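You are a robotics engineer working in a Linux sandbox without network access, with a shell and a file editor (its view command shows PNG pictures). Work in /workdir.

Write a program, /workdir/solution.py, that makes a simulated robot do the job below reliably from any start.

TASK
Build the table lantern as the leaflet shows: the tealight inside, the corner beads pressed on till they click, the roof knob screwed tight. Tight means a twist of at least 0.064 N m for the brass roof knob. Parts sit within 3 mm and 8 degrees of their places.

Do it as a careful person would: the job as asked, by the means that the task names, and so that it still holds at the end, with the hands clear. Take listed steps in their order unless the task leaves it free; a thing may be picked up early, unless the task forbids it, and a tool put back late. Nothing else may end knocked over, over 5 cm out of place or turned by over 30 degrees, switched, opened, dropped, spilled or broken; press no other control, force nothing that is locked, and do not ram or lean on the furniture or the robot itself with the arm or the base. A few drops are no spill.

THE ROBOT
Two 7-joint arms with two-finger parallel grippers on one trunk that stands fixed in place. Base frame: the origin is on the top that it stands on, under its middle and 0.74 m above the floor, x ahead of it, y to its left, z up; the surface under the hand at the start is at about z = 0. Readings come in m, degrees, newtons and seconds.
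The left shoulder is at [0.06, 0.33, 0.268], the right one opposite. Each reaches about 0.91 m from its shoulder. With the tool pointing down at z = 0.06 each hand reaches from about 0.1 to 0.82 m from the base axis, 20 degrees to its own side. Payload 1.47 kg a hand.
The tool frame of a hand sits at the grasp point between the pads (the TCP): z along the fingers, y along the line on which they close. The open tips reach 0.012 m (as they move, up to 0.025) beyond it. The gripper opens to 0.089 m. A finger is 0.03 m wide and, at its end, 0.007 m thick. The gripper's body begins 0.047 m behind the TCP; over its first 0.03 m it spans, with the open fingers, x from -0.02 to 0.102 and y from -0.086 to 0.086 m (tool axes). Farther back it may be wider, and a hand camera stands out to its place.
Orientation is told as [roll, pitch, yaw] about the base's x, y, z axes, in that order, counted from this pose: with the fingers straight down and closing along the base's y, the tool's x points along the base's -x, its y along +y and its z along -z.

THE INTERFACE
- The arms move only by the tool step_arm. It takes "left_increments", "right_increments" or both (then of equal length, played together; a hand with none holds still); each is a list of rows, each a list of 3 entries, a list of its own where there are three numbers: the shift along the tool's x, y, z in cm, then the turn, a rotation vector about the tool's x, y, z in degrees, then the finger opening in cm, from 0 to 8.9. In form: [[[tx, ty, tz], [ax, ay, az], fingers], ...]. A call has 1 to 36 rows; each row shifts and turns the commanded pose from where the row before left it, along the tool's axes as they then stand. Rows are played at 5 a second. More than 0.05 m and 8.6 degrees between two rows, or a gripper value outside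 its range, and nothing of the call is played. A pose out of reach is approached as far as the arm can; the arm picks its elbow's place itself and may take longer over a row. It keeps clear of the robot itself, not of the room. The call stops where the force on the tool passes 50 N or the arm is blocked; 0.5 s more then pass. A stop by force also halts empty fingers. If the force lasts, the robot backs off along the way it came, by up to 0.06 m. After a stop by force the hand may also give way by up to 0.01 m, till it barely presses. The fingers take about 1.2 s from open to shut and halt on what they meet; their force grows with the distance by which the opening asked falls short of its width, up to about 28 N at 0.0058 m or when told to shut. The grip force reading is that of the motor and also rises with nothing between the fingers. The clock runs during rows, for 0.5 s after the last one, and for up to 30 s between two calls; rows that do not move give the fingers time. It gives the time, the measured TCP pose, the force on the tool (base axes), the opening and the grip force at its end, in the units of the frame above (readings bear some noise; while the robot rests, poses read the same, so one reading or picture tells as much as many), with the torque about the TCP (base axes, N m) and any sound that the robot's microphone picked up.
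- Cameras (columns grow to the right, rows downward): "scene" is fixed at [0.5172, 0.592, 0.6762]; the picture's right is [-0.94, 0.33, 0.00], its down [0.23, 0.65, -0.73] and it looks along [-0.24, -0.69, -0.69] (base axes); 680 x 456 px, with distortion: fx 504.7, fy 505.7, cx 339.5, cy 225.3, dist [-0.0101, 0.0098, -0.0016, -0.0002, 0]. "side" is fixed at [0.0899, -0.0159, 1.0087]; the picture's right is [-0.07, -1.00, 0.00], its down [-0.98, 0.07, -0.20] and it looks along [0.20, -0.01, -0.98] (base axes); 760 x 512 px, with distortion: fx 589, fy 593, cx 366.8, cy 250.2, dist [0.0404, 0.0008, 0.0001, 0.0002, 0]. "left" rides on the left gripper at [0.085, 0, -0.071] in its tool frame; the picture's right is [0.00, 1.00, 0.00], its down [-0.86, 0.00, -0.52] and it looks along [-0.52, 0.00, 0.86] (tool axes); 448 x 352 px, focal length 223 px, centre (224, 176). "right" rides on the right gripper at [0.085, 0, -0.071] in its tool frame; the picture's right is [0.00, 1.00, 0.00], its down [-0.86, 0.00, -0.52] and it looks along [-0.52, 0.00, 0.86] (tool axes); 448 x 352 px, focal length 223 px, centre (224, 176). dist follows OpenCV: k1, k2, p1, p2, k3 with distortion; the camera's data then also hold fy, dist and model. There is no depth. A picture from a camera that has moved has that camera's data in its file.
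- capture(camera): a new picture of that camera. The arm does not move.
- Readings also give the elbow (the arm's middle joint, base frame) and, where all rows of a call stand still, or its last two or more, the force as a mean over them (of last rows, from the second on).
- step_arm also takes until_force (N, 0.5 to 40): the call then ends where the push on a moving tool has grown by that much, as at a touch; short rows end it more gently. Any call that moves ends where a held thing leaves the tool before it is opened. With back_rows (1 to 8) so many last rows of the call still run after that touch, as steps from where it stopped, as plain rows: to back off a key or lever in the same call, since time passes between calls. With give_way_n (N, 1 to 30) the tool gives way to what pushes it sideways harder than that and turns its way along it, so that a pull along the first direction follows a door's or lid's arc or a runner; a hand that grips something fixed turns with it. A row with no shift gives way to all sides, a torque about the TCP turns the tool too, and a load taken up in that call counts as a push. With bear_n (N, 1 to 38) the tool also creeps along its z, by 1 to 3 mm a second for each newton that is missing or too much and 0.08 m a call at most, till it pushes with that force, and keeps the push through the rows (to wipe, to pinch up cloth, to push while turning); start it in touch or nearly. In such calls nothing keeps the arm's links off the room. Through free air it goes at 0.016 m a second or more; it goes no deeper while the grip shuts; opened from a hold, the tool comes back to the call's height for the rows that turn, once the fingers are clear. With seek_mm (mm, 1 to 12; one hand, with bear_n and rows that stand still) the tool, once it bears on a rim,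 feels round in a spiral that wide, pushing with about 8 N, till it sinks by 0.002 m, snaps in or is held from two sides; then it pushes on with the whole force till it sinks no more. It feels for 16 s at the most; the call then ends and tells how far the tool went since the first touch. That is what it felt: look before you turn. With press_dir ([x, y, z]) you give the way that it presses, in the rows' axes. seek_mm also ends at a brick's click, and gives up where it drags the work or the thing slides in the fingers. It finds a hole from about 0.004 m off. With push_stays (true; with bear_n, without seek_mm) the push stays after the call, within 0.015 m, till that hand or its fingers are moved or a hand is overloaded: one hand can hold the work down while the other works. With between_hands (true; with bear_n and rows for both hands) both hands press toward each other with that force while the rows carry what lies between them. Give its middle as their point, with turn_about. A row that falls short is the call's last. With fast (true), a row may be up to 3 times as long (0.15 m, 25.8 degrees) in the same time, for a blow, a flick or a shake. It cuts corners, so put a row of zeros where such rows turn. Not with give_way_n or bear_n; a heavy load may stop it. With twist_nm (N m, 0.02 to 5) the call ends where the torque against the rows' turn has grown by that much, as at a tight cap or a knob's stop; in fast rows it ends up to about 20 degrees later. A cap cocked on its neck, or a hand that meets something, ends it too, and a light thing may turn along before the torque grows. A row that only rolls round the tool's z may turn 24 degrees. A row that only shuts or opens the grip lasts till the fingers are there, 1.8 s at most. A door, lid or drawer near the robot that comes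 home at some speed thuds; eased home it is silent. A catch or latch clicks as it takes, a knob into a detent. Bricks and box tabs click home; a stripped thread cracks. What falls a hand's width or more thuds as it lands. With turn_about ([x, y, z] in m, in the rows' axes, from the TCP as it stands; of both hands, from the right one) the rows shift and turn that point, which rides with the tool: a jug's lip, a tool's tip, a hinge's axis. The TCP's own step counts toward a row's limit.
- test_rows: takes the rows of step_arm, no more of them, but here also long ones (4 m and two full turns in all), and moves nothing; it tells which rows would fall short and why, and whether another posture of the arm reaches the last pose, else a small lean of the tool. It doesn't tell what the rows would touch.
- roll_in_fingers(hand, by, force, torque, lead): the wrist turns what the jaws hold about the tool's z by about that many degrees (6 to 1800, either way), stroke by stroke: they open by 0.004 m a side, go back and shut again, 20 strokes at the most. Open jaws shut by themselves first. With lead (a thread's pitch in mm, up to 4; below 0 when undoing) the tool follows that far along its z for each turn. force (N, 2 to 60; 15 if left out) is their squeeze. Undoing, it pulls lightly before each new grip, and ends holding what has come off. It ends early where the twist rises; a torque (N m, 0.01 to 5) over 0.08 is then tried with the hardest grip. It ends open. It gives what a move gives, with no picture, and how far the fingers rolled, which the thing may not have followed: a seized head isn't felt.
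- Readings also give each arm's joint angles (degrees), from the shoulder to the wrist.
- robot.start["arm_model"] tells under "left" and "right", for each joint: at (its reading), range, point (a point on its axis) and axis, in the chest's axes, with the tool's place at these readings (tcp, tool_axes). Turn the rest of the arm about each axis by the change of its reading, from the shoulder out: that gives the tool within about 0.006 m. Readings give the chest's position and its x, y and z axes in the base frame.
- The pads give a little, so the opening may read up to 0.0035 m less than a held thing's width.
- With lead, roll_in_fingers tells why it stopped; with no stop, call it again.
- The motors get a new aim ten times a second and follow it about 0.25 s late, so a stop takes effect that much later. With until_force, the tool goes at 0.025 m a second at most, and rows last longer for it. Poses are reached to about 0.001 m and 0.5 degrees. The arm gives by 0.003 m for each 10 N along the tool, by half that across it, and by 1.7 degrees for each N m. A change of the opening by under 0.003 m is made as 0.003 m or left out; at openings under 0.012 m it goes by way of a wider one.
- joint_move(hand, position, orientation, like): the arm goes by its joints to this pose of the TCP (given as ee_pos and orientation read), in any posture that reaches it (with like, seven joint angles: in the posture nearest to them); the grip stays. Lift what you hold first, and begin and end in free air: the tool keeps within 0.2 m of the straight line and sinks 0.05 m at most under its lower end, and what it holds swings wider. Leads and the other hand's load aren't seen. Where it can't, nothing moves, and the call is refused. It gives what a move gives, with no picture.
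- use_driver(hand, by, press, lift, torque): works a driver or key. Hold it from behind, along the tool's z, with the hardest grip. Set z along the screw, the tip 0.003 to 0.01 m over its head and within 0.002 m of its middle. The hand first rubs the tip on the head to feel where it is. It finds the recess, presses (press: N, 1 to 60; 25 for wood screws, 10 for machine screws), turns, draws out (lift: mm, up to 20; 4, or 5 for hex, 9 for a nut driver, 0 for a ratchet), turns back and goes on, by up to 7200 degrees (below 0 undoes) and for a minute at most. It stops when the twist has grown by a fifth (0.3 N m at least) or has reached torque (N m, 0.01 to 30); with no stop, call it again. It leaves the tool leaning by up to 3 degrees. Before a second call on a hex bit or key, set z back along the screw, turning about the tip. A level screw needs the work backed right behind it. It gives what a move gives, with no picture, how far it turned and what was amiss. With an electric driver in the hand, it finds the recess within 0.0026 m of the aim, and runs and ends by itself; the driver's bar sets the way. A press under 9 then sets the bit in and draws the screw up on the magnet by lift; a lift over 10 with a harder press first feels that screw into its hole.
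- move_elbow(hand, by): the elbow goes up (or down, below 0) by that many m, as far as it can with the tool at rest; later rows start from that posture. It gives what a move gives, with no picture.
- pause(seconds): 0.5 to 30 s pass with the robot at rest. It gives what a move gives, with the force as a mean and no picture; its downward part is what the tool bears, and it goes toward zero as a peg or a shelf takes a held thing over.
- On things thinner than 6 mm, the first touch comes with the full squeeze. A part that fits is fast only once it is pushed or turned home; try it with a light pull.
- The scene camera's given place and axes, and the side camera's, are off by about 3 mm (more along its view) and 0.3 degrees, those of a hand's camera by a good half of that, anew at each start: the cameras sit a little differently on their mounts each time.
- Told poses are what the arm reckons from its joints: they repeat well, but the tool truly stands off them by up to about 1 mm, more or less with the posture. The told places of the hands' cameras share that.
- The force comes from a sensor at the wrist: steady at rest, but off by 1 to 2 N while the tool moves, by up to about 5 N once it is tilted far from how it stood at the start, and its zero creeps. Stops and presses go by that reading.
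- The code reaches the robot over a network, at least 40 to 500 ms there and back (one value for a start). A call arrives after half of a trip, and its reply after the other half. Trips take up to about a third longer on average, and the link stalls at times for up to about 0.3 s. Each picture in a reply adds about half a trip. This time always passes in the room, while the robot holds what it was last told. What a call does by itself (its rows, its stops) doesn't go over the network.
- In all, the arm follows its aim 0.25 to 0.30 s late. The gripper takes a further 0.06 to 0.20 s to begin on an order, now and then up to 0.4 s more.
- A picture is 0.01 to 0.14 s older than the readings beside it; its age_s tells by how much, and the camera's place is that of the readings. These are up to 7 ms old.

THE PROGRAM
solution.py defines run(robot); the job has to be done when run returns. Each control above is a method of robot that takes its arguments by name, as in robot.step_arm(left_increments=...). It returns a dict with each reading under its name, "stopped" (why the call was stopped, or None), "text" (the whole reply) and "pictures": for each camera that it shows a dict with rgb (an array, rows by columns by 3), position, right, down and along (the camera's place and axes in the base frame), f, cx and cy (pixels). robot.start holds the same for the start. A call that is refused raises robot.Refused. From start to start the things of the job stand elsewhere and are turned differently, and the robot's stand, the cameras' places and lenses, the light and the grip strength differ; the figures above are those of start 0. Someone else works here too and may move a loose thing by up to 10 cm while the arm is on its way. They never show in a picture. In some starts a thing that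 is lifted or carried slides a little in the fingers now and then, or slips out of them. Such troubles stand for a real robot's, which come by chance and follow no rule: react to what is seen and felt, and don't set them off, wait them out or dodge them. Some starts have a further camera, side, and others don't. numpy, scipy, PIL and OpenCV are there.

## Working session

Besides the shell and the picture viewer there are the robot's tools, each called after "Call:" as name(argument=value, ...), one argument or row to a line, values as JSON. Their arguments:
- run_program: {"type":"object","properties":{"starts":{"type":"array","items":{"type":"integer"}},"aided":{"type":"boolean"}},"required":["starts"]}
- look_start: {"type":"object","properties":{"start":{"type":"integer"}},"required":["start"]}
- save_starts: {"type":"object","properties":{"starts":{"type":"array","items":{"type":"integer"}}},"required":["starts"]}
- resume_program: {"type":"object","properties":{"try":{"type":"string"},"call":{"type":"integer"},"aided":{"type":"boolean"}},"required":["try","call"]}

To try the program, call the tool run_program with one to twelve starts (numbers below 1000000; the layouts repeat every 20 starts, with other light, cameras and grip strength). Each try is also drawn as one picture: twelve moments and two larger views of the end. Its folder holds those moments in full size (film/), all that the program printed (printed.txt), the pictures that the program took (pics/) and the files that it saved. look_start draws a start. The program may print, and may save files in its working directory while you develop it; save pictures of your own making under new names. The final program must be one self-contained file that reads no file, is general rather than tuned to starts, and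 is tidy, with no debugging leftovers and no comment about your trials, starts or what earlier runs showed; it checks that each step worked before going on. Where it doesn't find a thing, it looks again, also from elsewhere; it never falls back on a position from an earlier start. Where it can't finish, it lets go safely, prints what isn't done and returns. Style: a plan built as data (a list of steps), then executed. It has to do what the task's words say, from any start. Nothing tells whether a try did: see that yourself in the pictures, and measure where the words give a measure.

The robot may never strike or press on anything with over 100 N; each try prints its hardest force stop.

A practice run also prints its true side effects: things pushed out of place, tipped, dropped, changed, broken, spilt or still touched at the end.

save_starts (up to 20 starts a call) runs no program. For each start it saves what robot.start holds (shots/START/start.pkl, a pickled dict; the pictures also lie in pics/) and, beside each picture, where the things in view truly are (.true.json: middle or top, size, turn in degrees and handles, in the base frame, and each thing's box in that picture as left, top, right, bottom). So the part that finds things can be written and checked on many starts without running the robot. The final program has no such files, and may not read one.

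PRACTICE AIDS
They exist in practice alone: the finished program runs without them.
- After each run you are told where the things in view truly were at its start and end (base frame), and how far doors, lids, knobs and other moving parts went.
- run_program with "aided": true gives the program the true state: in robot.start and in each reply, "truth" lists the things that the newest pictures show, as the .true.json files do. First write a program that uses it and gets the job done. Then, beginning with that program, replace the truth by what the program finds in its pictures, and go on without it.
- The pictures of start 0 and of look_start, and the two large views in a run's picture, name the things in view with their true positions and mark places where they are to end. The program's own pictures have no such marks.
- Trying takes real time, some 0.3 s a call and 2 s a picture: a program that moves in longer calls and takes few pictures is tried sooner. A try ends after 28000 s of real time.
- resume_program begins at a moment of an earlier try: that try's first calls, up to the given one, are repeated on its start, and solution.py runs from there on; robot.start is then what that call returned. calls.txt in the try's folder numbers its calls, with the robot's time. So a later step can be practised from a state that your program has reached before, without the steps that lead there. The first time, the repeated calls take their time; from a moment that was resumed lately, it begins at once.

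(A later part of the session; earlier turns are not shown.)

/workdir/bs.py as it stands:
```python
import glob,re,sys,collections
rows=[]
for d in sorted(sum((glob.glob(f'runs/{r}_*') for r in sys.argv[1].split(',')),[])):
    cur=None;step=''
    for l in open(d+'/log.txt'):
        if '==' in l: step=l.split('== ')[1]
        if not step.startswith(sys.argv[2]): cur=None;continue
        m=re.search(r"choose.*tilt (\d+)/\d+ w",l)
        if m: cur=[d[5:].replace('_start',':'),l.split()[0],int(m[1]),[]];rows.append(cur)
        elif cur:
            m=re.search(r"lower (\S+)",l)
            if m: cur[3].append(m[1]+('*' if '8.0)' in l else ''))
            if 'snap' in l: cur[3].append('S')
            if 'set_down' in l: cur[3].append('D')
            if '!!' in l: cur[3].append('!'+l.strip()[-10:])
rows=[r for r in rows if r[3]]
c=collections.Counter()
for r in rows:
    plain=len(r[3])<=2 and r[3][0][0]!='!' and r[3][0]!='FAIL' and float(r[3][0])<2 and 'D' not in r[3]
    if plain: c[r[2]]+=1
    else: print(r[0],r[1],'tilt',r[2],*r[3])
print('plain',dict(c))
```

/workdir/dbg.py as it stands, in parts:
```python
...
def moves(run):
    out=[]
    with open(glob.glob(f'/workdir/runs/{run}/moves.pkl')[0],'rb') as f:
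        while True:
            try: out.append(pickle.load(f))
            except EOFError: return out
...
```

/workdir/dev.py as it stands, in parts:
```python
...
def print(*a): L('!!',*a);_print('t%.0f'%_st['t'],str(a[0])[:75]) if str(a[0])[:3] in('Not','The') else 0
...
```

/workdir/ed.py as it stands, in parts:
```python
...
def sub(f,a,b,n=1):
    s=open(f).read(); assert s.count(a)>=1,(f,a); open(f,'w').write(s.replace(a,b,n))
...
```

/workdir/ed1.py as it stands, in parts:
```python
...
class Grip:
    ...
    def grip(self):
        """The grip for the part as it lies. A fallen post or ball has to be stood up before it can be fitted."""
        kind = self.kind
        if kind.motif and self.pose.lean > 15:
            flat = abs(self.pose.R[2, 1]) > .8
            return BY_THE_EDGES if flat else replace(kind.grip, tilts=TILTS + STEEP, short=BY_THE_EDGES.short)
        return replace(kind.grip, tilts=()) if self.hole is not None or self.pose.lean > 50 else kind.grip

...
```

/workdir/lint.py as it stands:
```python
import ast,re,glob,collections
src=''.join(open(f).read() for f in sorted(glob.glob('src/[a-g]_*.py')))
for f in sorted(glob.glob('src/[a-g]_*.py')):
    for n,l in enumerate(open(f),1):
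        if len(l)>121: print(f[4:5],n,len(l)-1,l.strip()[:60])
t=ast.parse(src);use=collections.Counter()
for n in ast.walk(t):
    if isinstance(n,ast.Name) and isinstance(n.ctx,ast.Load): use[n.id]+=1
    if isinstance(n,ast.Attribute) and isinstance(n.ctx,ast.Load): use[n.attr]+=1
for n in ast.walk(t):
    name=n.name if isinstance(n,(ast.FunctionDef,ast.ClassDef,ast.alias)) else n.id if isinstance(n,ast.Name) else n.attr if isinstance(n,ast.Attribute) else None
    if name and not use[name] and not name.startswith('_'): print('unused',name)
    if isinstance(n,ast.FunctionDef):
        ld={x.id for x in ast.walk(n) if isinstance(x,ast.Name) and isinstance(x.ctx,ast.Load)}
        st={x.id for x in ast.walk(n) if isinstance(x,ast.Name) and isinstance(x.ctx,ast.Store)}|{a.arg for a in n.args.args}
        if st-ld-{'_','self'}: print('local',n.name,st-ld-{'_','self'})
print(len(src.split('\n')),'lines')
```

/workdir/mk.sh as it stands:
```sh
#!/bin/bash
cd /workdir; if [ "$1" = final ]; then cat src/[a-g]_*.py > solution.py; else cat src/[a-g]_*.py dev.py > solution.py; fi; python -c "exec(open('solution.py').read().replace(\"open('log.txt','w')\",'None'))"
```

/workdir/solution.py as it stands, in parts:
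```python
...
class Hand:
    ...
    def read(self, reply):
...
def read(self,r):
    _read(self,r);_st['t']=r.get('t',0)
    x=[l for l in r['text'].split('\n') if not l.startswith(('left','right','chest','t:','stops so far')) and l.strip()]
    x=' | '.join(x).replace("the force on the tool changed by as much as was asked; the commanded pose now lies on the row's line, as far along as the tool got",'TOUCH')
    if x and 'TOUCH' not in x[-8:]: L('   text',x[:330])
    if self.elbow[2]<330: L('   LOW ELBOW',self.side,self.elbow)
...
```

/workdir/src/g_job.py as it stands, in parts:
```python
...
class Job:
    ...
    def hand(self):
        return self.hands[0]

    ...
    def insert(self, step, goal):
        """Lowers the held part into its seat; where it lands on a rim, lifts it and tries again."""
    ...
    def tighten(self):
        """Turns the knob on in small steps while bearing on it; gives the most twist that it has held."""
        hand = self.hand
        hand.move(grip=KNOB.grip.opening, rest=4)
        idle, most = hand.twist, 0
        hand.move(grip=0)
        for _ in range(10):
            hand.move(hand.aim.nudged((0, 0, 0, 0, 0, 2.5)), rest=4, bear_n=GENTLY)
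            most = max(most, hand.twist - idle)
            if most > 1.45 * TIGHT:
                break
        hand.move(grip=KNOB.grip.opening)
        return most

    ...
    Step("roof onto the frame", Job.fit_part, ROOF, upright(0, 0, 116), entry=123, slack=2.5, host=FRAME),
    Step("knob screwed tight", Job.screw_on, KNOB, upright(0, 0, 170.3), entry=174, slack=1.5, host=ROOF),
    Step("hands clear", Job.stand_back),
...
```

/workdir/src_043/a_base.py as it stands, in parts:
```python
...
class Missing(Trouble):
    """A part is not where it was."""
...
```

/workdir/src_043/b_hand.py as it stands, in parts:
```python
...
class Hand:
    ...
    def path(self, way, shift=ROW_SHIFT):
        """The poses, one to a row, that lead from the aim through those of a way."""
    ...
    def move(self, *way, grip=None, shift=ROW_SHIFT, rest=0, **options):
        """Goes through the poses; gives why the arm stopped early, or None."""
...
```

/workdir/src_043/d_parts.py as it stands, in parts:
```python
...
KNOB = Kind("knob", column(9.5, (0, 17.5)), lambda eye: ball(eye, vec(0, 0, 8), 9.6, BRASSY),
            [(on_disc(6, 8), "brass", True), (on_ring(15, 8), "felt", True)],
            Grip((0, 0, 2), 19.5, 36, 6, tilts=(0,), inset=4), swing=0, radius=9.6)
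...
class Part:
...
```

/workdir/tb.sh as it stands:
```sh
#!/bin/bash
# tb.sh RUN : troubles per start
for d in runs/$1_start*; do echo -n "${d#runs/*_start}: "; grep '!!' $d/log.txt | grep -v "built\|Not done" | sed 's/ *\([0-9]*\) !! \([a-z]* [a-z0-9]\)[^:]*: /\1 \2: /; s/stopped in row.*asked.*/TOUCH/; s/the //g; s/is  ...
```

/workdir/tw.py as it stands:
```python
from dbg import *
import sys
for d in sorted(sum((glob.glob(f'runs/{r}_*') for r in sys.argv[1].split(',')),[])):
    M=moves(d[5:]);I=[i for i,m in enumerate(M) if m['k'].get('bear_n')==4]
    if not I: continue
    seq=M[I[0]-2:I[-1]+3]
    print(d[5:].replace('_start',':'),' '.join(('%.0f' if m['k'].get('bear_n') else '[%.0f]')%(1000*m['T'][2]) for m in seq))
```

```bash
cd /workdir && python - <<'E'
from ed import *
sub(G,"entry=174, slack=1.5","entry=174, slack=2.8")
sub(G,'''        hand.move(grip=0)
        for _ in range(10):
''','''        hand.move(grip=0)
        if abs(hand.width - KNOB.grip.width) > 2:
            raise Missing(Part(KNOB, hand.pose))
        for _ in range(10):
''')
E
cat src/a_base.py | sed -n 1,60p; cat src/b_hand.py; grep -h "tighten\|twist" runs/043_start11[0-2]/log.txt | head -5; python - <<'E'
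import sys;sys.path.insert(0,'/workdir')
from dbg import *
W=[]
for d in sorted(glob.glob('runs/04[23]_*')):
    M=moves(d[5:]);W.append([round(m['w'],1) for m in M[-25:] if m['k'].get('grip')==0])
print(W)
E
```

```text
"""Builds the table lantern as its leaflet shows.

Lengths are in millimetres and angles in degrees, in the robot's base frame.
"""
import contextlib
import copy
import functools
import itertools
from collections.abc import Callable
from dataclasses import dataclass, replace

import cv2
import numpy as np
from scipy.spatial.transform import Rotation

# ---------------------------------------------------------------- geometry

UP = np.array([0.0, 0.0, 1.0])
TOOL_DOWN = np.diag([-1.0, 1.0, -1.0])


class Trouble(Exception):
    """A step did not work out as planned."""


class Missing(Trouble):
    """A part is not where it was."""

    def __init__(self, part):
        super().__init__(f"the {part.kind.name} is not where it was")
        self.part = part


class Crowded(Trouble):
    """No hand can get at any of some parts."""

    def __init__(self, parts):
        super().__init__(f"the {parts[0].kind.name} is out of reach")
        self.parts = parts


class GiveUp(Trouble):
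    """Trying again will not help."""


def vec(*values):
    return np.array(values, float)


def norm(v):
    return float(np.linalg.norm(v))


def least(options):
    """The option whose first entry, its cost, is the least."""
    return min(options, key=lambda option: option[0])


def lattice(xs, ys, zs):
    return np.stack(np.meshgrid(xs, ys, zs), -1).reshape(-1, 3).astype(float)


# ---------------------------------------------------------------- the hands

OPEN, PAD, CAMERA = 88.9, 18.0, vec(85, 0, -71)
ROW_SHIFT, ROW_TURN, MOST_ROWS = 48.0, 8.3, 36
SCATTER, TRUST = vec(.7, .7, .7, .4, .4, .4), vec(.25, .25, .25, .08, .08, .08)
SHOULDER_Z, TOOL_LENGTH, WRIST_OFFSET, SPAN = 268.0, 247.0, 76.0, (114.0, 641.0)


def tilt_of(tool):
    return 180 - tool.lean


def tip_reach(opening):
    """How far the finger tips reach beyond the TCP; they swing forward as they close."""
    return np.sqrt(55.0 ** 2 - ((opening - 18) / 2) ** 2) - 30


def fingers(opening):
    tip, half = tip_reach(opening), opening / 2
    return around(np.concatenate([box((-16, 16), (half, half + 7.5), (tip - 22, tip)),
                                  box((-16, 16), (half, half + 14), (tip - 42, tip - 22)),
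                                  box((-18, 18), (max(half - 8, .7 * half), half + 28), (tip - 58, tip - 42)),
                                  box((-18, 18), (.6 * half, .25 * opening + 65), (-85, tip - 58))]), 2, 180)


def gripper(opening):
    """The gripper with its camera as a solid in the tool's frame."""
    return np.concatenate([fingers(opening),
                           box((-24, 24), (-52, 52), (-85, -47)),
                           box((-36, 36), (-55, 55), (-130, -85)),
                           box((-45, 45), (-55, 55), (-300, -130)),
                           box((-62, -35), (-18, 18), (-122, -80)),
                           box((68, 103), (-20, 20), (-110, -58))])


@functools.cache
def hull(opening):
    """Points just outside the gripper's corners."""
    return np.concatenate([corners(block) for block in grown(gripper(opening), (6, 7, 2))])


class Hand:
    """One arm with its gripper and camera. Its aim is the pose that was last commanded."""

    def __init__(self, robot, side):
        self.robot, self.side = robot, side
        self.sign = 1 if side == "left" else -1
        self.shoulder = vec(60, 330 * self.sign, SHOULDER_Z)
        self.mount, self.heard, self.held = np.zeros(6), "", None
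        self.barred = []    # poses that have turned out to be beyond it
        self.read(robot.start)
        self.aim, self.grip = self.pose, min(self.width, OPEN)

    def read(self, reply):
        roll, pitch, yaw = reply[self.side + "_orientation"]
        self.pose = Pose(1000 * np.array(reply[self.side + "_ee_pos"]),
                         rz(yaw) @ rot((0, pitch, 0)) @ rot((roll, 0, 0)) @ TOOL_DOWN)
        self.width = 1000 * reply[self.side + "_width"]
        self.twist = reply[self.side + "_ft_torque"][2]
        self.joints = reply[self.side + "_joint angles"]
        self.elbow = 1000 * np.array(reply[self.side + "_elbow"])
        self.heard += str(reply.get("heard", ""))
        self.reply = reply

    def wrist(self, pose):
        """The angle of the last joint at a pose, with the elbow straight up."""
        return wrap(self.sign * (pose.yaw - heading(pose.p - self.shoulder)) - 180)

    def over(self, place, height, wrist, radii=(220, 600)):
        """The tool pointing down over a place, or as near as is comfortable, with the last joint at an angle."""
        out = place - self.shoulder
        yaw = heading(out) + self.sign * (wrist + 180)
        return self.from_polar(np.clip(norm(out[:2]), *radii), heading(out), 0, yaw, 0, 0, 0).at_height(height)

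    def margin(self, pose):
        """How far a pose lies within the arm's reach."""
        axis = pose.R[:, 2]
        out = pose.p - TOOL_LENGTH * axis - self.shoulder
        across = out - axis * (out @ axis)
        span = norm(out - WRIST_OFFSET * across / norm(across))
        beside_shoulder = norm((pose.p - 200 * axis - self.shoulder)[:2])
        return min(span - SPAN[0], SPAN[1] - span, beside_shoulder - 172)

    def polar(self, pose, wrist):
        """A pose as numbers that blend into a path round the shoulder, short of the wrist's stop."""
        out = pose.p - self.shoulder
        yaw = heading(out) + self.sign * (wrist + 180)
        return np.r_[norm(out[:2]), heading(out), out[2], yaw, turn_of(rz(-yaw) @ pose.R @ TOOL_DOWN)]

    def from_polar(self, radius, bearing, height, yaw, *tilt):
        return Pose(self.shoulder + rz(bearing) @ (radius, 0, height), rz(yaw) @ rot(tilt) @ TOOL_DOWN)

    def path(self, way, shift=ROW_SHIFT):
        """The poses, one to a row, that lead from the aim through those of a way."""
        wrist = self.joints[6] + wrap(self.wrist(self.aim) - self.joints[6])
        a, poses = self.polar(self.aim, wrist), []
        for pose in way:
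            turn = wrap(self.wrist(pose) - wrist)
            wrist = wrist + turn if abs(turn) < 20 else self.wrist(pose)
            b = self.polar(pose, wrist)
            length = norm((b - a)[:3] * (1, np.radians(max(a[0], b[0])), 1))
            count = int(np.ceil(max(1, length / shift, (abs(b[3] - a[3]) + norm((b - a)[4:])) / ROW_TURN)))
            poses += [self.from_polar(*c) for c in np.linspace(a, b, count + 1)[1:]]
            a = b
        return poses

    def rows(self, poses):
        steps = [a.inverse() @ b for a, b in zip([self.aim] + poses, poses)]
        return [[(step.p / 10).tolist(), np.round(turn_of(step.R), 6).tolist(), self.grip / 10] for step in steps]

    def reaches(self, way):
        poses = self.path(way)
        rows = self.rows(poses[::-1 - len(poses) // MOST_ROWS][::-1])
        return "every row is in reach" in self.robot.test_rows(**{self.side + "_increments": rows})["text"]

    def move(self, *way, grip=None, shift=ROW_SHIFT, rest=0, **options):
        """Goes through the poses; gives why the arm stopped early, or None."""
        self.grip = self.grip if grip is None else float(np.clip(grip, 0, OPEN))
        poses = self.path(way or [self.aim], shift)
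        poses += poses[-1:] * rest
        if "until_force" in options:    # a tilted tool feels its own weight as it moves
            options["until_force"] += tilt_of(self.aim) / 6
        rows, stopped = self.rows(poses), None
        while rows and not stopped:
            self.read(self.robot.step_arm(**{self.side + "_increments": rows[:MOST_ROWS]}, **options))
            rows, stopped = rows[MOST_ROWS:], self.reply["stopped"]
        aim = poses[-1]
        if stopped:
            aim = min(self.path(way or [self.aim], .3), key=lambda pose: norm(pose.p - self.pose.p))
        if aim.near(self.pose, 10, 10):
            miss = aim.inverse() @ self.pose
            miss = np.r_[miss.p, turn_of(miss.R)]
            self.aim = aim.nudged(miss - np.clip(miss, -SCATTER, SCATTER) * (1 - TRUST * bool(way)))
        else:
            self.aim = self.pose
        return stopped

    def do(self, control, **arguments):
        """Uses one of the robot's own controls on this hand; gives why it stopped."""
        self.read(getattr(self.robot, control)(hand=self.side, **arguments))
        self.aim = self.pose
        return self.reply["stopped"]

    def look(self):
        return View(self, self.robot.capture(camera=self.side)["pictures"][self.side])
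  606     bear 12 [395.5  30.9 163.1] yaw -58.9 twist -0.01 [-1.7, -2.0, 13.3]
  608     bear 20 [395.2  30.9 161.7] yaw -58.9 twist -0.03 [-1.8, -2.0, 20.9]
  610     bear 1 [392.8  28.3 162.2] yaw -58.9 twist -0.01 [0.8, 1.7, 2.4]
  653     bear 12 [295.5  28.9 162.1] yaw -28.4 twist -0.01 [-1.3, -1.9, 11.7]
  654     bear 1 [294.3  26.7 162.3] yaw -28.4 twist -0.01 [-0.1, 0.0, 0.9]
[[19.5, 19.5], [19.7, 19.7], [19.5, 19.5], [19.6, 19.6], [19.9, 19.7], [20.0, 19.6], [19.6, 19.6], [19.9, 19.9], [19.7, 19.1], [20.1, 19.7], [19.5, 19.5], [19.4, 19.4], [19.5, 19.5], [20.1, 20.1], [19.6, 19.6], [], [19.5, 19.5], [20.0, 19.6], [19.5, 19.5], [19.7, 19.7], [20.0, 19.2], [19.7, 19.7], [19.7, 19.7], [20.0, 19.5]]
```

```bash
cd /workdir && python lint.py; ./mk.sh && cp -r src src_044 && python -c "import ast;ast.parse(open('solution.py').read())"
```

```text
local frame_edges {'eye'}
unused run
unused numpy
local take_stock {'step'}
local calibrate {'step'}
local stand_back {'step'}
1941 lines
```

Call:
run_program(
  starts=[107,109,116,117,118,119,120,121,122,123,125,126],
)

```text
start 107: the program ran to its end; ended at 1108 s after 576 calls; force stops 0; side effects: none; picture: runs/044_start107/film.png
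truly, at the start (base frame, m): lantern base middle [0.35, 0.041, 0.066], turned -92.0 degrees; brass tealight dish middle [0.322, -0.075, 0.007], turned 163.0 degrees; tealight middle [0.221, -0.043, 0.009], turned -161.0 degrees; grooved post middle [0.445, 0.323, 0.062], turned 95.0 degrees; grooved post middle [0.451, 0.27, 0.062], turned -175.0 degrees; grooved post middle [0.456, 0.216, 0.062], turned 95.0 degrees; grooved post middle [0.461, 0.162, 0.062], turned -175.0 degrees; red window panel middle [0.494, -0.157, 0.052], turned -90.0 degrees; yellow window panel middle [0.414, -0.273, 0.052], turned -90.0 degrees; green window panel middle [0.494, -0.273, 0.052], turned -90.0 degrees; blue window panel middle [0.414, -0.157, 0.052], turned -90.0 degrees; square frame middle [0.319, 0.216, 0.019], turned -86.0 degrees; copper roof middle [0.292, -0.311, 0.029], turned -114.0 degrees; white corner bead middle [0.173, 0.143, 0.008], turned -147.0 degrees; white corner bead middle [0.502, 0.025, 0.008], turned 17.0 degrees; white corner bead middle [0.459, -0.017, 0.008], turned -37.0 degrees
truly, at the end (base frame, m): lantern base middle [0.354, 0.039, 0.066], turned -93.0 degrees; brass tealight dish middle [0.354, 0.038, 0.021], turned 161.0 degrees; tealight middle [0.354, 0.038, 0.026], turned -133.0 degrees; grooved post middle [0.402, -0.014, 0.064], turned 87.0 degrees; grooved post middle [0.407, 0.086, 0.064], turned 178.0 degrees; grooved post middle [0.307, 0.091, 0.064], turned -93.0 degrees; grooved post middle [0.302, -0.009, 0.064], turned -3.0 degrees; red window panel middle [0.304, 0.041, 0.066], turned 87.0 degrees; yellow window panel middle [0.352, -0.011, 0.066], turned 177.0 degrees; green window panel middle [0.404, 0.036, 0.066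], turned -93.0 degrees; blue window panel middle [0.357, 0.089, 0.066], turned -3.0 degrees; square frame middle [0.354, 0.039, 0.119], turned -93.0 degrees; copper roof middle [0.354, 0.039, 0.145], turned -94.0 degrees; white corner bead middle [0.307, 0.091, 0.131], turned -151.0 degrees; white corner bead middle [0.302, -0.009, 0.131], turned -15.0 degrees; white corner bead middle [0.402, -0.014, 0.131], turned -39.0 degrees
t1108 The lantern is built.

start 109: the program ran to its end; ended at 1354 s after 670 calls; force stops 0; side effects: none; picture: runs/044_start109/film.png
truly, at the start (base frame, m): lantern base middle [0.232, -0.019, 0.066], turned 80.0 degrees; brass tealight dish middle [0.183, -0.314, 0.007], turned -14.0 degrees; tealight middle [0.091, -0.157, 0.009], turned 148.0 degrees; grooved post middle [0.384, 0.232, 0.062], turned 96.0 degrees; grooved post middle [0.39, 0.178, 0.062], turned -174.0 degrees; grooved post middle [0.395, 0.125, 0.062], turned 96.0 degrees; grooved post middle [0.401, 0.071, 0.062], turned -174.0 degrees; red window panel middle [0.45, -0.232, 0.052], turned -91.0 degrees; yellow window panel middle [0.367, -0.346, 0.052], turned -91.0 degrees; green window panel middle [0.447, -0.348, 0.052], turned -91.0 degrees; blue window panel middle [0.37, -0.23, 0.052], turned -91.0 degrees; square frame middle [0.206, 0.178, 0.019], turned -60.0 degrees; copper roof middle [0.247, -0.43, 0.029], turned 56.0 degrees; white corner bead middle [0.247, -0.144, 0.008], turned -67.0 degrees; white corner bead middle [0.551, -0.318, 0.008], turned 173.0 degrees; white corner bead middle [0.28, -0.199, 0.008], turned -102.0 degrees
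truly, at the end (base frame, m): lantern base middle [0.238, -0.016, 0.066], turned 78.0 degrees; brass tealight dish middle [0.238, -0.015, 0.021], turned 92.0 degrees; tealight middle [0.237, -0.015, 0.026], turned 166.0 degrees; grooved post middle [0.277, -0.075, 0.064], turned 78.0 degrees; grooved post middle [0.298, 0.023, 0.064], turned 168.0 degrees; grooved post middle [0.179, -0.054, 0.064], turned -13.0 degrees; grooved post middle [0.2, 0.044, 0.064], turned -102.0 degrees; red window panel middle [0.19, -0.005, 0.066], turned -102.0 degrees; yellow window panel middle [0.228, -0.065, 0.066], turned -12.0 degrees; green window panel middle [0.287, -0.026, 0.066], turned 78.0 degrees; blue window panel middle [0.249, 0.033, 0.066], turned -12.0 degrees; square frame middle [0.238, -0.015, 0.119], turned -102.0 degrees; copper roof middle [0.239, -0.015, 0.145], turned 167.0 degrees; white corner bead middle [0.277, -0.075, 0.131], turned -50.0 degrees; white corner bead middle [0.179, -0.054, 0.131], turned -110.0 degrees; white corner bead middle [0.297, 0.023, 0.131], turned -79.0 degrees
t1354 The lantern is built.

start 116: the program ran to its end; ended at 1100 s after 503 calls; force stops 0; side effects: none; picture: runs/044_start116/film.png
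truly, at the start (base frame, m): lantern base middle [0.364, -0.286, 0.066], turned -87.0 degrees; brass tealight dish middle [0.275, -0.527, 0.007], turned 155.0 degrees; tealight middle [0.292, -0.434, 0.009], turned 33.0 degrees; grooved post middle [0.445, 0.015, 0.062], turned 108.0 degrees; grooved post middle [0.462, -0.036, 0.062], turned -162.0 degrees; grooved post middle [0.478, -0.087, 0.062], turned 108.0 degrees; grooved post middle [0.495, -0.139, 0.062], turned -162.0 degrees; red window panel middle [0.473, -0.507, 0.052], turned -91.0 degrees; yellow window panel middle [0.392, -0.622, 0.052], turned -91.0 degrees; green window panel middle [0.472, -0.623, 0.052], turned -91.0 degrees; blue window panel middle [0.393, -0.506, 0.052], turned -91.0 degrees; square frame middle [0.245, -0.09, 0.019], turned -88.0 degrees; copper roof middle [0.07, -0.521, 0.029], turned -47.0 degrees; white corner bead middle [0.366, -0.171, 0.008], turned -50.0 degrees; white corner bead middle [0.222, -0.418, 0.008], turned 132.0 degrees; white corner bead middle [0.258, -0.37, 0.008], turned 88.0 degrees
truly, at the end (base frame, m): lantern base middle [0.371, -0.285, 0.066], turned -90.0 degrees; brass tealight dish middle [0.371, -0.285, 0.021], turned -174.0 degrees; tealight middle [0.371, -0.285, 0.026], turned 92.0 degrees; grooved post middle [0.321, -0.336, 0.064], turned -1.0 degrees; grooved post middle [0.321, -0.235, 0.064], turned -89.0 degrees; grooved post middle [0.421, -0.235, 0.064], turned 180.0 degrees; grooved post middle [0.421, -0.336, 0.064], turned 90.0 degrees; red window panel middle [0.321, -0.285, 0.066], turned -90.0 degrees; yellow window panel middle [0.371, -0.336, 0.066], turned 0.0 degrees; green window panel middle [0.421, -0.286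, 0.066], turned -90.0 degrees; blue window panel middle [0.371, -0.235, 0.066], turned 0.0 degrees; square frame middle [0.371, -0.285, 0.119], turned -90.0 degrees; copper roof middle [0.371, -0.285, 0.145], turned -1.0 degrees; white corner bead middle [0.321, -0.235, 0.131], turned -81.0 degrees; white corner bead middle [0.421, -0.236, 0.131], turned 159.0 degrees; white corner bead middle [0.321, -0.335, 0.131], turned 118.0 degrees
t1100 The lantern is built.

start 117: the program ran to its end; ended at 1098 s after 519 calls; force stops 0; side effects: none; picture: runs/044_start117/film.png
truly, at the start (base frame, m): lantern base middle [0.338, 0.03, 0.066], turned 96.0 degrees; brass tealight dish middle [0.224, -0.222, 0.007], turned 160.0 degrees; tealight middle [0.17, 0.016, 0.009], turned -110.0 degrees; grooved post middle [0.471, 0.292, 0.062], turned 91.0 degrees; grooved post middle [0.471, 0.238, 0.062], turned -179.0 degrees; grooved post middle [0.472, 0.184, 0.062], turned 91.0 degrees; grooved post middle [0.472, 0.13, 0.062], turned -179.0 degrees; red window panel middle [0.494, -0.157, 0.052], turned -90.0 degrees; yellow window panel middle [0.414, -0.273, 0.052], turned -90.0 degrees; green window panel middle [0.494, -0.273, 0.052], turned -90.0 degrees; blue window panel middle [0.414, -0.157, 0.052], turned -90.0 degrees; square frame middle [0.266, 0.229, 0.019], turned -81.0 degrees; copper roof middle [0.242, -0.354, 0.029], turned 95.0 degrees; white corner bead middle [0.473, -0.014, 0.008], turned -39.0 degrees; white corner bead middle [0.375, 0.315, 0.008], turned 96.0 degrees; white corner bead middle [0.185, -0.041, 0.008], turned 167.0 degrees
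truly, at the end (base frame, m): lantern base middle [0.34, 0.03, 0.066], turned 96.0 degrees; brass tealight dish middle [0.34, 0.031, 0.021], turned 140.0 degrees; tealight middle [0.339, 0.031, 0.026], turned -136.0 degrees; grooved post middle [0.285, 0.075, 0.064], turned -84.0 degrees; grooved post middle [0.295, -0.024, 0.064], turned 5.0 degrees; grooved post middle [0.394, -0.015, 0.064], turned 96.0 degrees; grooved post middle [0.385, 0.085, 0.064], turned -175.0 degrees; red window panel middle [0.29, 0.026, 0.066], turned 95.0 degrees; yellow window panel middle [0.345, -0.02, 0.066], turned -175.0 degrees; green window panel middle [0.389, 0.035, 0.066], turned -84.0 degrees; blue window panel middle [0.335, 0.08, 0.066], turned 6.0 degrees; square frame middle [0.34, 0.031, 0.119], turned -85.0 degrees; copper roof middle [0.34, 0.031, 0.145], turned 95.0 degrees; white corner bead middle [0.394, -0.015, 0.131], turned -32.0 degrees; white corner bead middle [0.295, -0.024, 0.131], turned 42.0 degrees; white corner bead middle [0.385, 0.085, 0.131], turned 143.0 degrees
t1098 The lantern is built.

start 118: the program ran to its end; ended at 1212 s after 596 calls; force stops 0; side effects: none; picture: runs/044_start118/film.png
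truly, at the start (base frame, m): lantern base middle [0.269, 0.016, 0.066], turned 93.0 degrees; brass tealight dish middle [0.099, -0.048, 0.007], turned -36.0 degrees; tealight middle [0.263, -0.169, 0.009], turned -148.0 degrees; grooved post middle [0.475, 0.32, 0.062], turned 78.0 degrees; grooved post middle [0.464, 0.267, 0.062], turned 168.0 degrees; grooved post middle [0.453, 0.214, 0.062], turned 78.0 degrees; grooved post middle [0.442, 0.161, 0.062], turned 168.0 degrees; red window panel middle [0.465, -0.173, 0.052], turned -85.0 degrees; yellow window panel middle [0.395, -0.296, 0.052], turned -85.0 degrees; green window panel middle [0.475, -0.289, 0.052], turned -85.0 degrees; blue window panel middle [0.385, -0.18, 0.052], turned -85.0 degrees; square frame middle [0.293, 0.205, 0.019], turned -78.0 degrees; copper roof middle [0.279, -0.336, 0.029], turned 35.0 degrees; white corner bead middle [0.474, 0.057, 0.008], turned 148.0 degrees; white corner bead middle [0.244, -0.101, 0.008], turned -172.0 degrees; white corner bead middle [0.598, -0.259, 0.008], turned 20.0 degrees
truly, at the end (base frame, m): lantern base middle [0.273, 0.012, 0.066], turned 89.0 degrees; brass tealight dish middle [0.273, 0.012, 0.021], turned -37.0 degrees; tealight middle [0.273, 0.012, 0.026], turned 147.0 degrees; grooved post middle [0.324, 0.062, 0.064], turned 180.0 degrees; grooved post middle [0.224, 0.064, 0.064], turned -91.0 degrees; grooved post middle [0.322, -0.039, 0.064], turned 88.0 degrees; grooved post middle [0.222, -0.037, 0.064], turned -1.0 degrees; red window panel middle [0.224, 0.014, 0.066], turned -91.0 degrees; yellow window panel middle [0.272, -0.037, 0.066], turned -1.0 degrees; green window panel middle [0.324, 0.011, 0.066],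 turned -91.0 degrees; blue window panel middle [0.274, 0.063, 0.066], turned -1.0 degrees; square frame middle [0.274, 0.013, 0.119], turned -91.0 degrees; copper roof middle [0.274, 0.013, 0.145], turned 88.0 degrees; white corner bead middle [0.324, 0.061, 0.131], turned 141.0 degrees; white corner bead middle [0.322, -0.039, 0.131], turned -143.0 degrees; white corner bead middle [0.224, 0.063, 0.131], turned 65.0 degrees
t1212 The lantern is built.

start 119: the program ran to its end; ended at 1122 s after 554 calls; force stops 0; side effects: none; picture: runs/044_start119/film.png
truly, at the start (base frame, m): lantern base middle [0.335, 0.005, 0.066], turned -174.0 degrees; brass tealight dish middle [0.152, -0.101, 0.007], turned 120.0 degrees; tealight middle [0.344, -0.182, 0.009], turned 112.0 degrees; grooved post middle [0.464, 0.265, 0.062], turned 89.0 degrees; grooved post middle [0.463, 0.211, 0.062], turned 179.0 degrees; grooved post middle [0.462, 0.157, 0.062], turned 89.0 degrees; grooved post middle [0.461, 0.103, 0.062], turned 179.0 degrees; red window panel middle [0.494, -0.157, 0.052], turned -90.0 degrees; yellow window panel middle [0.414, -0.273, 0.052], turned -90.0 degrees; green window panel middle [0.494, -0.273, 0.052], turned -90.0 degrees; blue window panel middle [0.414, -0.157, 0.052], turned -90.0 degrees; square frame middle [0.238, 0.232, 0.019], turned -119.0 degrees; copper roof middle [0.197, -0.216, 0.029], turned -143.0 degrees; white corner bead middle [0.182, 0.108, 0.008], turned 89.0 degrees; white corner bead middle [0.397, 0.135, 0.008], turned -86.0 degrees; white corner bead middle [0.355, -0.326, 0.008], turned -41.0 degrees
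truly, at the end (base frame, m): lantern base middle [0.339, 0.004, 0.066], turned -176.0 degrees; brass tealight dish middle [0.339, 0.004, 0.021], turned 124.0 degrees; tealight middle [0.338, 0.003, 0.026], turned 116.0 degrees; grooved post middle [0.385, 0.058, 0.064], turned -175.0 degrees; grooved post middle [0.285, 0.05, 0.064], turned -85.0 degrees; grooved post middle [0.293, -0.05, 0.064], turned 4.0 degrees; grooved post middle [0.393, -0.042, 0.064], turned 94.0 degrees; red window panel middle [0.289, -0.001, 0.066], turned 94.0 degrees; yellow window panel middle [0.343, -0.046, 0.066], turned -175.0 degrees; green window panel middle [0.389, 0.008, 0.066], turned -86.0 degrees; blue window panel middle [0.335, 0.053, 0.066], turned 4.0 degrees; square frame middle [0.339, 0.004, 0.119], turned -176.0 degrees; copper roof middle [0.339, 0.004, 0.145], turned -87.0 degrees; white corner bead middle [0.385, 0.057, 0.131], turned 69.0 degrees; white corner bead middle [0.393, -0.042, 0.131], turned -108.0 degrees; white corner bead middle [0.285, 0.05, 0.131], turned 22.0 degrees
t1122 The lantern is built.

start 120: the program ran to its end; ended at 1074 s after 503 calls; force stops 0; side effects: none; picture: runs/044_start120/film.png
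truly, at the start (base frame, m): lantern base middle [0.319, 0.032, 0.066], turned -86.0 degrees; brass tealight dish middle [0.204, -0.095, 0.007], turned -164.0 degrees; tealight middle [0.352, -0.096, 0.009], turned 9.0 degrees; grooved post middle [0.478, 0.272, 0.062], turned 95.0 degrees; grooved post middle [0.483, 0.219, 0.062], turned -175.0 degrees; grooved post middle [0.487, 0.165, 0.062], turned 95.0 degrees; grooved post middle [0.492, 0.111, 0.062], turned -175.0 degrees; red window panel middle [0.494, -0.157, 0.052], turned -90.0 degrees; yellow window panel middle [0.414, -0.273, 0.052], turned -90.0 degrees; green window panel middle [0.494, -0.273, 0.052], turned -90.0 degrees; blue window panel middle [0.414, -0.157, 0.052], turned -90.0 degrees; square frame middle [0.31, 0.222, 0.019], turned -84.0 degrees; copper roof middle [0.226, -0.233, 0.029], turned 30.0 degrees; white corner bead middle [0.499, 0.033, 0.008], turned 75.0 degrees; white corner bead middle [0.447, -0.049, 0.008], turned -39.0 degrees; white corner bead middle [0.189, 0.039, 0.008], turned 111.0 degrees
truly, at the end (base frame, m): lantern base middle [0.318, 0.032, 0.066], turned -87.0 degrees; brass tealight dish middle [0.318, 0.033, 0.021], turned -161.0 degrees; tealight middle [0.319, 0.033, 0.026], turned -18.0 degrees; grooved post middle [0.365, 0.085, 0.064], turned -178.0 degrees; grooved post middle [0.265, 0.08, 0.064], turned -88.0 degrees; grooved post middle [0.271, -0.021, 0.064], turned 4.0 degrees; grooved post middle [0.371, -0.015, 0.064], turned 93.0 degrees; red window panel middle [0.267, 0.03, 0.066], turned 93.0 degrees; yellow window panel middle [0.321, -0.017, 0.066], turned -177.0 degrees; green window panel middle [0.367, 0.035, 0.066],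 turned -87.0 degrees; blue window panel middle [0.315, 0.082, 0.066], turned 3.0 degrees; square frame middle [0.318, 0.033, 0.119], turned -87.0 degrees; copper roof middle [0.318, 0.033, 0.145], turned 92.0 degrees; white corner bead middle [0.271, -0.02, 0.131], turned 48.0 degrees; white corner bead middle [0.365, 0.085, 0.131], turned -32.0 degrees; white corner bead middle [0.265, 0.079, 0.131], turned 146.0 degrees
t1074 The lantern is built.

start 121: the program ran to its end; ended at 942 s after 502 calls; force stops 0; side effects: none; picture: runs/044_start121/film.png
truly, at the start (base frame, m): lantern base middle [0.331, 0.036, 0.066], turned -100.0 degrees; brass tealight dish middle [0.316, -0.155, 0.007], turned 72.0 degrees; tealight middle [0.089, -0.012, 0.009], turned 70.0 degrees; grooved post middle [0.474, 0.263, 0.062], turned 89.0 degrees; grooved post middle [0.474, 0.209, 0.062], turned 179.0 degrees; grooved post middle [0.473, 0.155, 0.062], turned 89.0 degrees; grooved post middle [0.473, 0.101, 0.062], turned 179.0 degrees; red window panel middle [0.494, -0.157, 0.052], turned -90.0 degrees; yellow window panel middle [0.414, -0.273, 0.052], turned -90.0 degrees; green window panel middle [0.494, -0.273, 0.052], turned -90.0 degrees; blue window panel middle [0.414, -0.157, 0.052], turned -90.0 degrees; square frame middle [0.296, 0.237, 0.019], turned -83.0 degrees; copper roof middle [0.255, -0.255, 0.029], turned 9.0 degrees; white corner bead middle [0.403, 0.203, 0.008], turned 38.0 degrees; white corner bead middle [0.272, -0.073, 0.008], turned -171.0 degrees; white corner bead middle [0.346, -0.097, 0.008], turned 172.0 degrees
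truly, at the end (base frame, m): lantern base middle [0.331, 0.037, 0.066], turned -100.0 degrees; brass tealight dish middle [0.332, 0.036, 0.021], turned 93.0 degrees; tealight middle [0.332, 0.036, 0.026], turned 59.0 degrees; grooved post middle [0.39, 0.077, 0.064], turned 170.0 degrees; grooved post middle [0.291, 0.095, 0.064], turned -100.0 degrees; grooved post middle [0.273, -0.004, 0.064], turned -10.0 degrees; grooved post middle [0.372, -0.022, 0.064], turned 80.0 degrees; red window panel middle [0.282, 0.045, 0.066], turned -100.0 degrees; yellow window panel middle [0.322, -0.013, 0.066], turned -10.0 degrees; green window panel middle [0.38, 0.028, 0.066], turned -100.0 degrees; blue window panel middle [0.34, 0.086, 0.066], turned -10.0 degrees; square frame middle [0.331, 0.037, 0.119], turned -101.0 degrees; copper roof middle [0.331, 0.037, 0.145], turned 78.0 degrees; white corner bead middle [0.389, 0.077, 0.131], turned 28.0 degrees; white corner bead middle [0.273, -0.004, 0.131], turned -123.0 degrees; white corner bead middle [0.291, 0.095, 0.131], turned -138.0 degrees
t942 The lantern is built.

start 122: the program ran to its end; ended at 1437 s after 692 calls; force stops 0; side effects: none; picture: runs/044_start122/film.png
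truly, at the start (base frame, m): lantern base middle [0.344, -0.007, 0.066], turned -6.0 degrees; brass tealight dish middle [0.105, -0.195, 0.007], turned 109.0 degrees; tealight middle [0.337, -0.367, 0.009], turned -35.0 degrees; grooved post middle [0.479, 0.246, 0.062], turned 86.0 degrees; grooved post middle [0.475, 0.192, 0.062], turned 176.0 degrees; grooved post middle [0.472, 0.138, 0.062], turned 86.0 degrees; grooved post middle [0.468, 0.084, 0.062], turned 176.0 degrees; red window panel middle [0.494, -0.157, 0.052], turned -90.0 degrees; yellow window panel middle [0.414, -0.273, 0.052], turned -90.0 degrees; green window panel middle [0.494, -0.273, 0.052], turned -90.0 degrees; blue window panel middle [0.414, -0.157, 0.052], turned -90.0 degrees; square frame middle [0.207, 0.2, 0.019], turned -67.0 degrees; copper roof middle [0.629, -0.289, 0.029], turned -92.0 degrees; white corner bead middle [0.569, 0.34, 0.008], turned -61.0 degrees; white corner bead middle [0.481, -0.056, 0.008], turned -101.0 degrees; white corner bead middle [0.242, -0.131, 0.008], turned -113.0 degrees
truly, at the end (base frame, m): lantern base middle [0.343, -0.005, 0.066], turned -6.0 degrees; brass tealight dish middle [0.343, -0.005, 0.021], turned 129.0 degrees; tealight middle [0.344, -0.005, 0.026], turned -156.0 degrees; grooved post middle [0.399, 0.039, 0.064], turned 172.0 degrees; grooved post middle [0.299, 0.05, 0.064], turned -96.0 degrees; grooved post middle [0.288, -0.049, 0.064], turned -6.0 degrees; grooved post middle [0.387, -0.061, 0.064], turned 83.0 degrees; red window panel middle [0.294, 0.001, 0.066], turned 83.0 degrees; yellow window panel middle [0.338, -0.054, 0.066], turned 174.0 degrees; green window panel middle [0.393, -0.011, 0.066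], turned -96.0 degrees; blue window panel middle [0.349, 0.045, 0.066], turned -7.0 degrees; square frame middle [0.343, -0.005, 0.119], turned -97.0 degrees; copper roof middle [0.343, -0.005, 0.145], turned -97.0 degrees; white corner bead middle [0.299, 0.05, 0.131], turned -98.0 degrees; white corner bead middle [0.288, -0.049, 0.131], turned -122.0 degrees; white corner bead middle [0.398, 0.039, 0.131], turned -87.0 degrees
t1437 The lantern is built.

start 123: the program ran to its end; ended at 1334 s after 627 calls; force stops 0; side effects: none; picture: runs/044_start123/film.png
truly, at the start (base frame, m): lantern base middle [0.347, -0.103, 0.066], turned -91.0 degrees; brass tealight dish middle [0.21, -0.205, 0.007], turned -144.0 degrees; tealight middle [0.311, -0.247, 0.009], turned 57.0 degrees; grooved post middle [0.481, 0.18, 0.062], turned 84.0 degrees; grooved post middle [0.475, 0.126, 0.062], turned 174.0 degrees; grooved post middle [0.47, 0.072, 0.062], turned 84.0 degrees; grooved post middle [0.464, 0.018, 0.062], turned 174.0 degrees; red window panel middle [0.476, -0.3, 0.052], turned -90.0 degrees; yellow window panel middle [0.396, -0.415, 0.052], turned -90.0 degrees; green window panel middle [0.476, -0.416, 0.052], turned -90.0 degrees; blue window panel middle [0.397, -0.299, 0.052], turned -90.0 degrees; square frame middle [0.237, 0.081, 0.019], turned -63.0 degrees; copper roof middle [0.177, -0.458, 0.029], turned 5.0 degrees; white corner bead middle [0.502, -0.035, 0.008], turned 78.0 degrees; white corner bead middle [0.23, -0.064, 0.008], turned -104.0 degrees; white corner bead middle [0.594, -0.388, 0.008], turned -37.0 degrees
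truly, at the end (base frame, m): lantern base middle [0.353, -0.099, 0.066], turned -91.0 degrees; brass tealight dish middle [0.353, -0.099, 0.021], turned -168.0 degrees; tealight middle [0.353, -0.099, 0.026], turned 58.0 degrees; grooved post middle [0.303, -0.149, 0.064], turned -1.0 degrees; grooved post middle [0.404, -0.049, 0.064], turned -180.0 degrees; grooved post middle [0.403, -0.15, 0.064], turned 89.0 degrees; grooved post middle [0.304, -0.048, 0.064], turned -90.0 degrees; red window panel middle [0.303, -0.099, 0.066], turned 89.0 degrees; yellow window panel middle [0.353, -0.149, 0.066], turned -1.0 degrees; green window panel middle [0.403, -0.1, 0.066], turned -91.0 degrees; blue window panel middle [0.354, -0.049, 0.066], turned 179.0 degrees; square frame middle [0.354, -0.099, 0.119], turned -91.0 degrees; copper roof middle [0.354, -0.099, 0.145], turned 89.0 degrees; white corner bead middle [0.303, -0.148, 0.131], turned 80.0 degrees; white corner bead middle [0.304, -0.048, 0.131], turned -152.0 degrees; white corner bead middle [0.404, -0.049, 0.131], turned 22.0 degrees
t1334 The lantern is built.

start 125: the program ran to its end; ended at 1095 s after 516 calls; force stops 0; side effects: none; picture: runs/044_start125/film.png
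truly, at the start (base frame, m): lantern base middle [0.359, 0.003, 0.066], turned -77.0 degrees; brass tealight dish middle [0.184, -0.058, 0.007], turned 141.0 degrees; tealight middle [0.481, 0.035, 0.009], turned -103.0 degrees; grooved post middle [0.463, 0.299, 0.062], turned 94.0 degrees; grooved post middle [0.467, 0.245, 0.062], turned -176.0 degrees; grooved post middle [0.471, 0.191, 0.062], turned 94.0 degrees; grooved post middle [0.474, 0.137, 0.062], turned -176.0 degrees; red window panel middle [0.474, -0.182, 0.052], turned -86.0 degrees; yellow window panel middle [0.403, -0.303, 0.052], turned -86.0 degrees; green window panel middle [0.483, -0.297, 0.052], turned -86.0 degrees; blue window panel middle [0.394, -0.188, 0.052], turned -86.0 degrees; square frame middle [0.33, 0.223, 0.019], turned -77.0 degrees; copper roof middle [0.221, -0.333, 0.029], turned -120.0 degrees; white corner bead middle [0.308, 0.34, 0.008], turned 159.0 degrees; white corner bead middle [0.496, -0.032, 0.008], turned -86.0 degrees; white corner bead middle [0.173, 0.186, 0.008], turned -51.0 degrees
truly, at the end (base frame, m): lantern base middle [0.36, 0.008, 0.066], turned -79.0 degrees; brass tealight dish middle [0.361, 0.007, 0.021], turned 121.0 degrees; tealight middle [0.361, 0.008, 0.026], turned -123.0 degrees; grooved post middle [0.419, -0.033, 0.064], turned 100.0 degrees; grooved post middle [0.32, -0.051, 0.064], turned 9.0 degrees; grooved post middle [0.302, 0.048, 0.064], turned -79.0 degrees; grooved post middle [0.401, 0.066, 0.064], turned -169.0 degrees; red window panel middle [0.311, -0.001, 0.066], turned -79.0 degrees; yellow window panel middle [0.37, -0.042, 0.066], turned -170.0 degrees; green window panel middle [0.409, 0.017, 0.066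], turned -79.0 degrees; blue window panel middle [0.351, 0.057, 0.066], turned 10.0 degrees; square frame middle [0.36, 0.008, 0.119], turned -80.0 degrees; copper roof middle [0.36, 0.008, 0.145], turned -80.0 degrees; white corner bead middle [0.302, 0.048, 0.131], turned 141.0 degrees; white corner bead middle [0.418, -0.032, 0.131], turned -106.0 degrees; white corner bead middle [0.32, -0.051, 0.131], turned -69.0 degrees
t1095 The lantern is built.

start 126: the program ran to its end; ended at 957 s after 503 calls; force stops 0; side effects: none; picture: runs/044_start126/film.png
truly, at the start (base frame, m): lantern base middle [0.347, 0.01, 0.066], turned -90.0 degrees; brass tealight dish middle [0.289, -0.122, 0.007], turned 71.0 degrees; tealight middle [0.499, 0.001, 0.009], turned -69.0 degrees; grooved post middle [0.476, 0.275, 0.062], turned 89.0 degrees; grooved post middle [0.475, 0.221, 0.062], turned 179.0 degrees; grooved post middle [0.475, 0.167, 0.062], turned 89.0 degrees; grooved post middle [0.474, 0.113, 0.062], turned 179.0 degrees; red window panel middle [0.494, -0.157, 0.052], turned -90.0 degrees; yellow window panel middle [0.414, -0.273, 0.052], turned -90.0 degrees; green window panel middle [0.494, -0.273, 0.052], turned -90.0 degrees; blue window panel middle [0.414, -0.157, 0.052], turned -90.0 degrees; square frame middle [0.194, 0.196, 0.019], turned -123.0 degrees; copper roof middle [0.222, -0.327, 0.029], turned -44.0 degrees; white corner bead middle [0.367, -0.119, 0.008], turned 101.0 degrees; white corner bead middle [0.447, -0.061, 0.008], turned 6.0 degrees; white corner bead middle [0.147, -0.053, 0.008], turned -157.0 degrees
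truly, at the end (base frame, m): lantern base middle [0.352, 0.01, 0.066], turned -93.0 degrees; brass tealight dish middle [0.352, 0.009, 0.021], turned 41.0 degrees; tealight middle [0.352, 0.009, 0.026], turned 17.0 degrees; grooved post middle [0.405, 0.057, 0.064], turned 177.0 degrees; grooved post middle [0.305, 0.062, 0.064], turned -93.0 degrees; grooved post middle [0.299, -0.037, 0.064], turned -2.0 degrees; grooved post middle [0.4, -0.043, 0.064], turned 87.0 degrees; red window panel middle [0.302, 0.012, 0.066], turned 87.0 degrees; yellow window panel middle [0.35, -0.04, 0.066], turned 177.0 degrees; green window panel middle [0.402, 0.007, 0.066], turned -93.0 degrees; blue window panel middle [0.354, 0.06, 0.066], turned -3.0 degrees; square frame middle [0.352, 0.01, 0.119], turned 177.0 degrees; copper roof middle [0.352, 0.01, 0.145], turned -4.0 degrees; white corner bead middle [0.299, -0.037, 0.131], turned 125.0 degrees; white corner bead middle [0.399, -0.043, 0.131], turned 29.0 degrees; white corner bead middle [0.405, 0.057, 0.131], turned -160.0 degrees
t957 The lantern is built.
```

```bash
cd /workdir; ./tb.sh 044; python bs.py 044 bead; python bs.py 044 knob; python tw.py 044 | tail -14
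```

```text
107: 
109: 205 dish i: dish SLIP;777 frame o: frame SLIP;
116: 
117: 
118: 784 bead 3: bead does not go in;
119: 
120: 
121: 
122: 211 dish i: dish SLIP;386 tealight i: tealight SLIP;1162 knob s: knob SLIP;
123: 191 tealight i: tealight gone;774 bead 2: bead SLIP;
125: 
126: 
044:107 634 tilt 0 8.4 7.4 8.4 1.4 S
044:109 928 tilt 0 2.4
044:117 726 tilt 0 6.7 5.4 -0.2 S
044:118 705 tilt 15 9.0 9.0 13.4 12.9 12.8 12.6 12.1 ! not go in 2.7 D
044:123 751 tilt 20 !he fingers
044:123 983 tilt 0 7.8 0.9 S
plain {0: 24, 20: 9, 10: 8, 30: 2, 15: 1}
044:107 788 tilt 20 0.8 D
044:119 805 tilt 20 -0.5 D
044:122 1142 tilt 0 !he fingers
plain {0: 12}
044:107 [-20] [-20] 40 40 30 30 70 30 80 [-20] [-10]
044:109 [0] [0] 80 60 90 110 [0] [0]
044:116 [10] [10] 70 100 110 [20] [20]
044:117 [10] [10] 80 100 120 [10] [10]
044:118 [0] [10] 100 [10] [10]
044:119 [20] [20] 110 110 100 140 [30] [20]
044:120 [0] [0] 70 100 [-10] [0]
044:121 [-10] [-10] 130 [-10] [-20]
044:122 [-20] [-20] 50 100 [-20] [-20]
044:123 [10] [0] 120 [0] [-10]
044:125 [0] [-10] 90 80 120 [0] [-10]
044:126 [0] [0] 60 50 60 90 130 [0] [-20]
```

Call:
look_start(
  start=17,
)

```text
t: 0.0
left_ee_pos: [0.3877, 0.0572, 0.3081]
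left_orientation: [0.0, 0.0, 0.0]
left_force: [0.0, 0.0, 0.0]
left_ft_torque: [0.0, 0.0, 0.0]
left_width: 0.0888
left_grip_force: 0.1
left_joint angles: [35.5, -10.3, 3.9, 114.7, 0.7, 75.5, -140.8]
left_elbow: [0.0569, 0.3281, 0.566]
right_ee_pos: [0.4722, -0.305, 0.27]
right_orientation: [-0.1, -0.1, 0.0]
right_force: [0.0, 0.0, 0.0]
right_ft_torque: [0.0, 0.0, 0.0]
right_width: 0.0888
right_grip_force: 0.1
right_joint angles: [72.1, -26.6, -58.4, 122.0, -23.5, 74.1, -156.5]
right_elbow: [0.0702, -0.445, 0.5418]
chest position: [0.0001, -0.0, 0.268]
chest axes: [[1.0, 0.0004, 0.0], [-0.0004, 1.0, 0.0], [0.0, 0.0, 1.0]]
pictures: runs/045_start17/pics/000_scene.png, runs/045_start17/pics/000_right.png, runs/045_start17/pics/000_left.png, runs/045_start17/pics/000_side.png
```

View /workdir/runs/045_start17/pics/000_side.png

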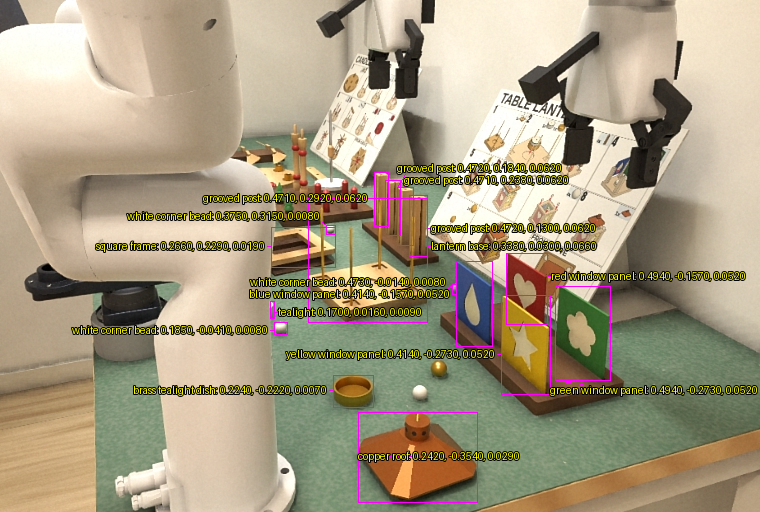

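```bash
cd /workdir && ls v | head -80; ls runs | awk -F_ '{print $1}' | uniq | tr '\n' ' '; ls -t v/*leaf* 2>/dev/null
```

```text
a.png
b.png
c.png
c_view_old.py
d.png
d_parts_old.py
dead_040_start72_7.pkl
dead_040_start75_6.pkl
even.png
o1.txt
o2.txt
o3.txt
o4.txt
odd.png
r41.txt
r42.txt
r43.txt
r44.txt
r45.txt
r46.txt
r47.txt
r48.txt
r49.txt
r50.txt
002 003 004 005 006 007 008 009 010 011 012 013 014 015 016 017 018 019 020 021 022 023 024 025 026 027 028 029 030 031 032 033 034 035 036 037 038 039 040 041 042 043 044 045 
```

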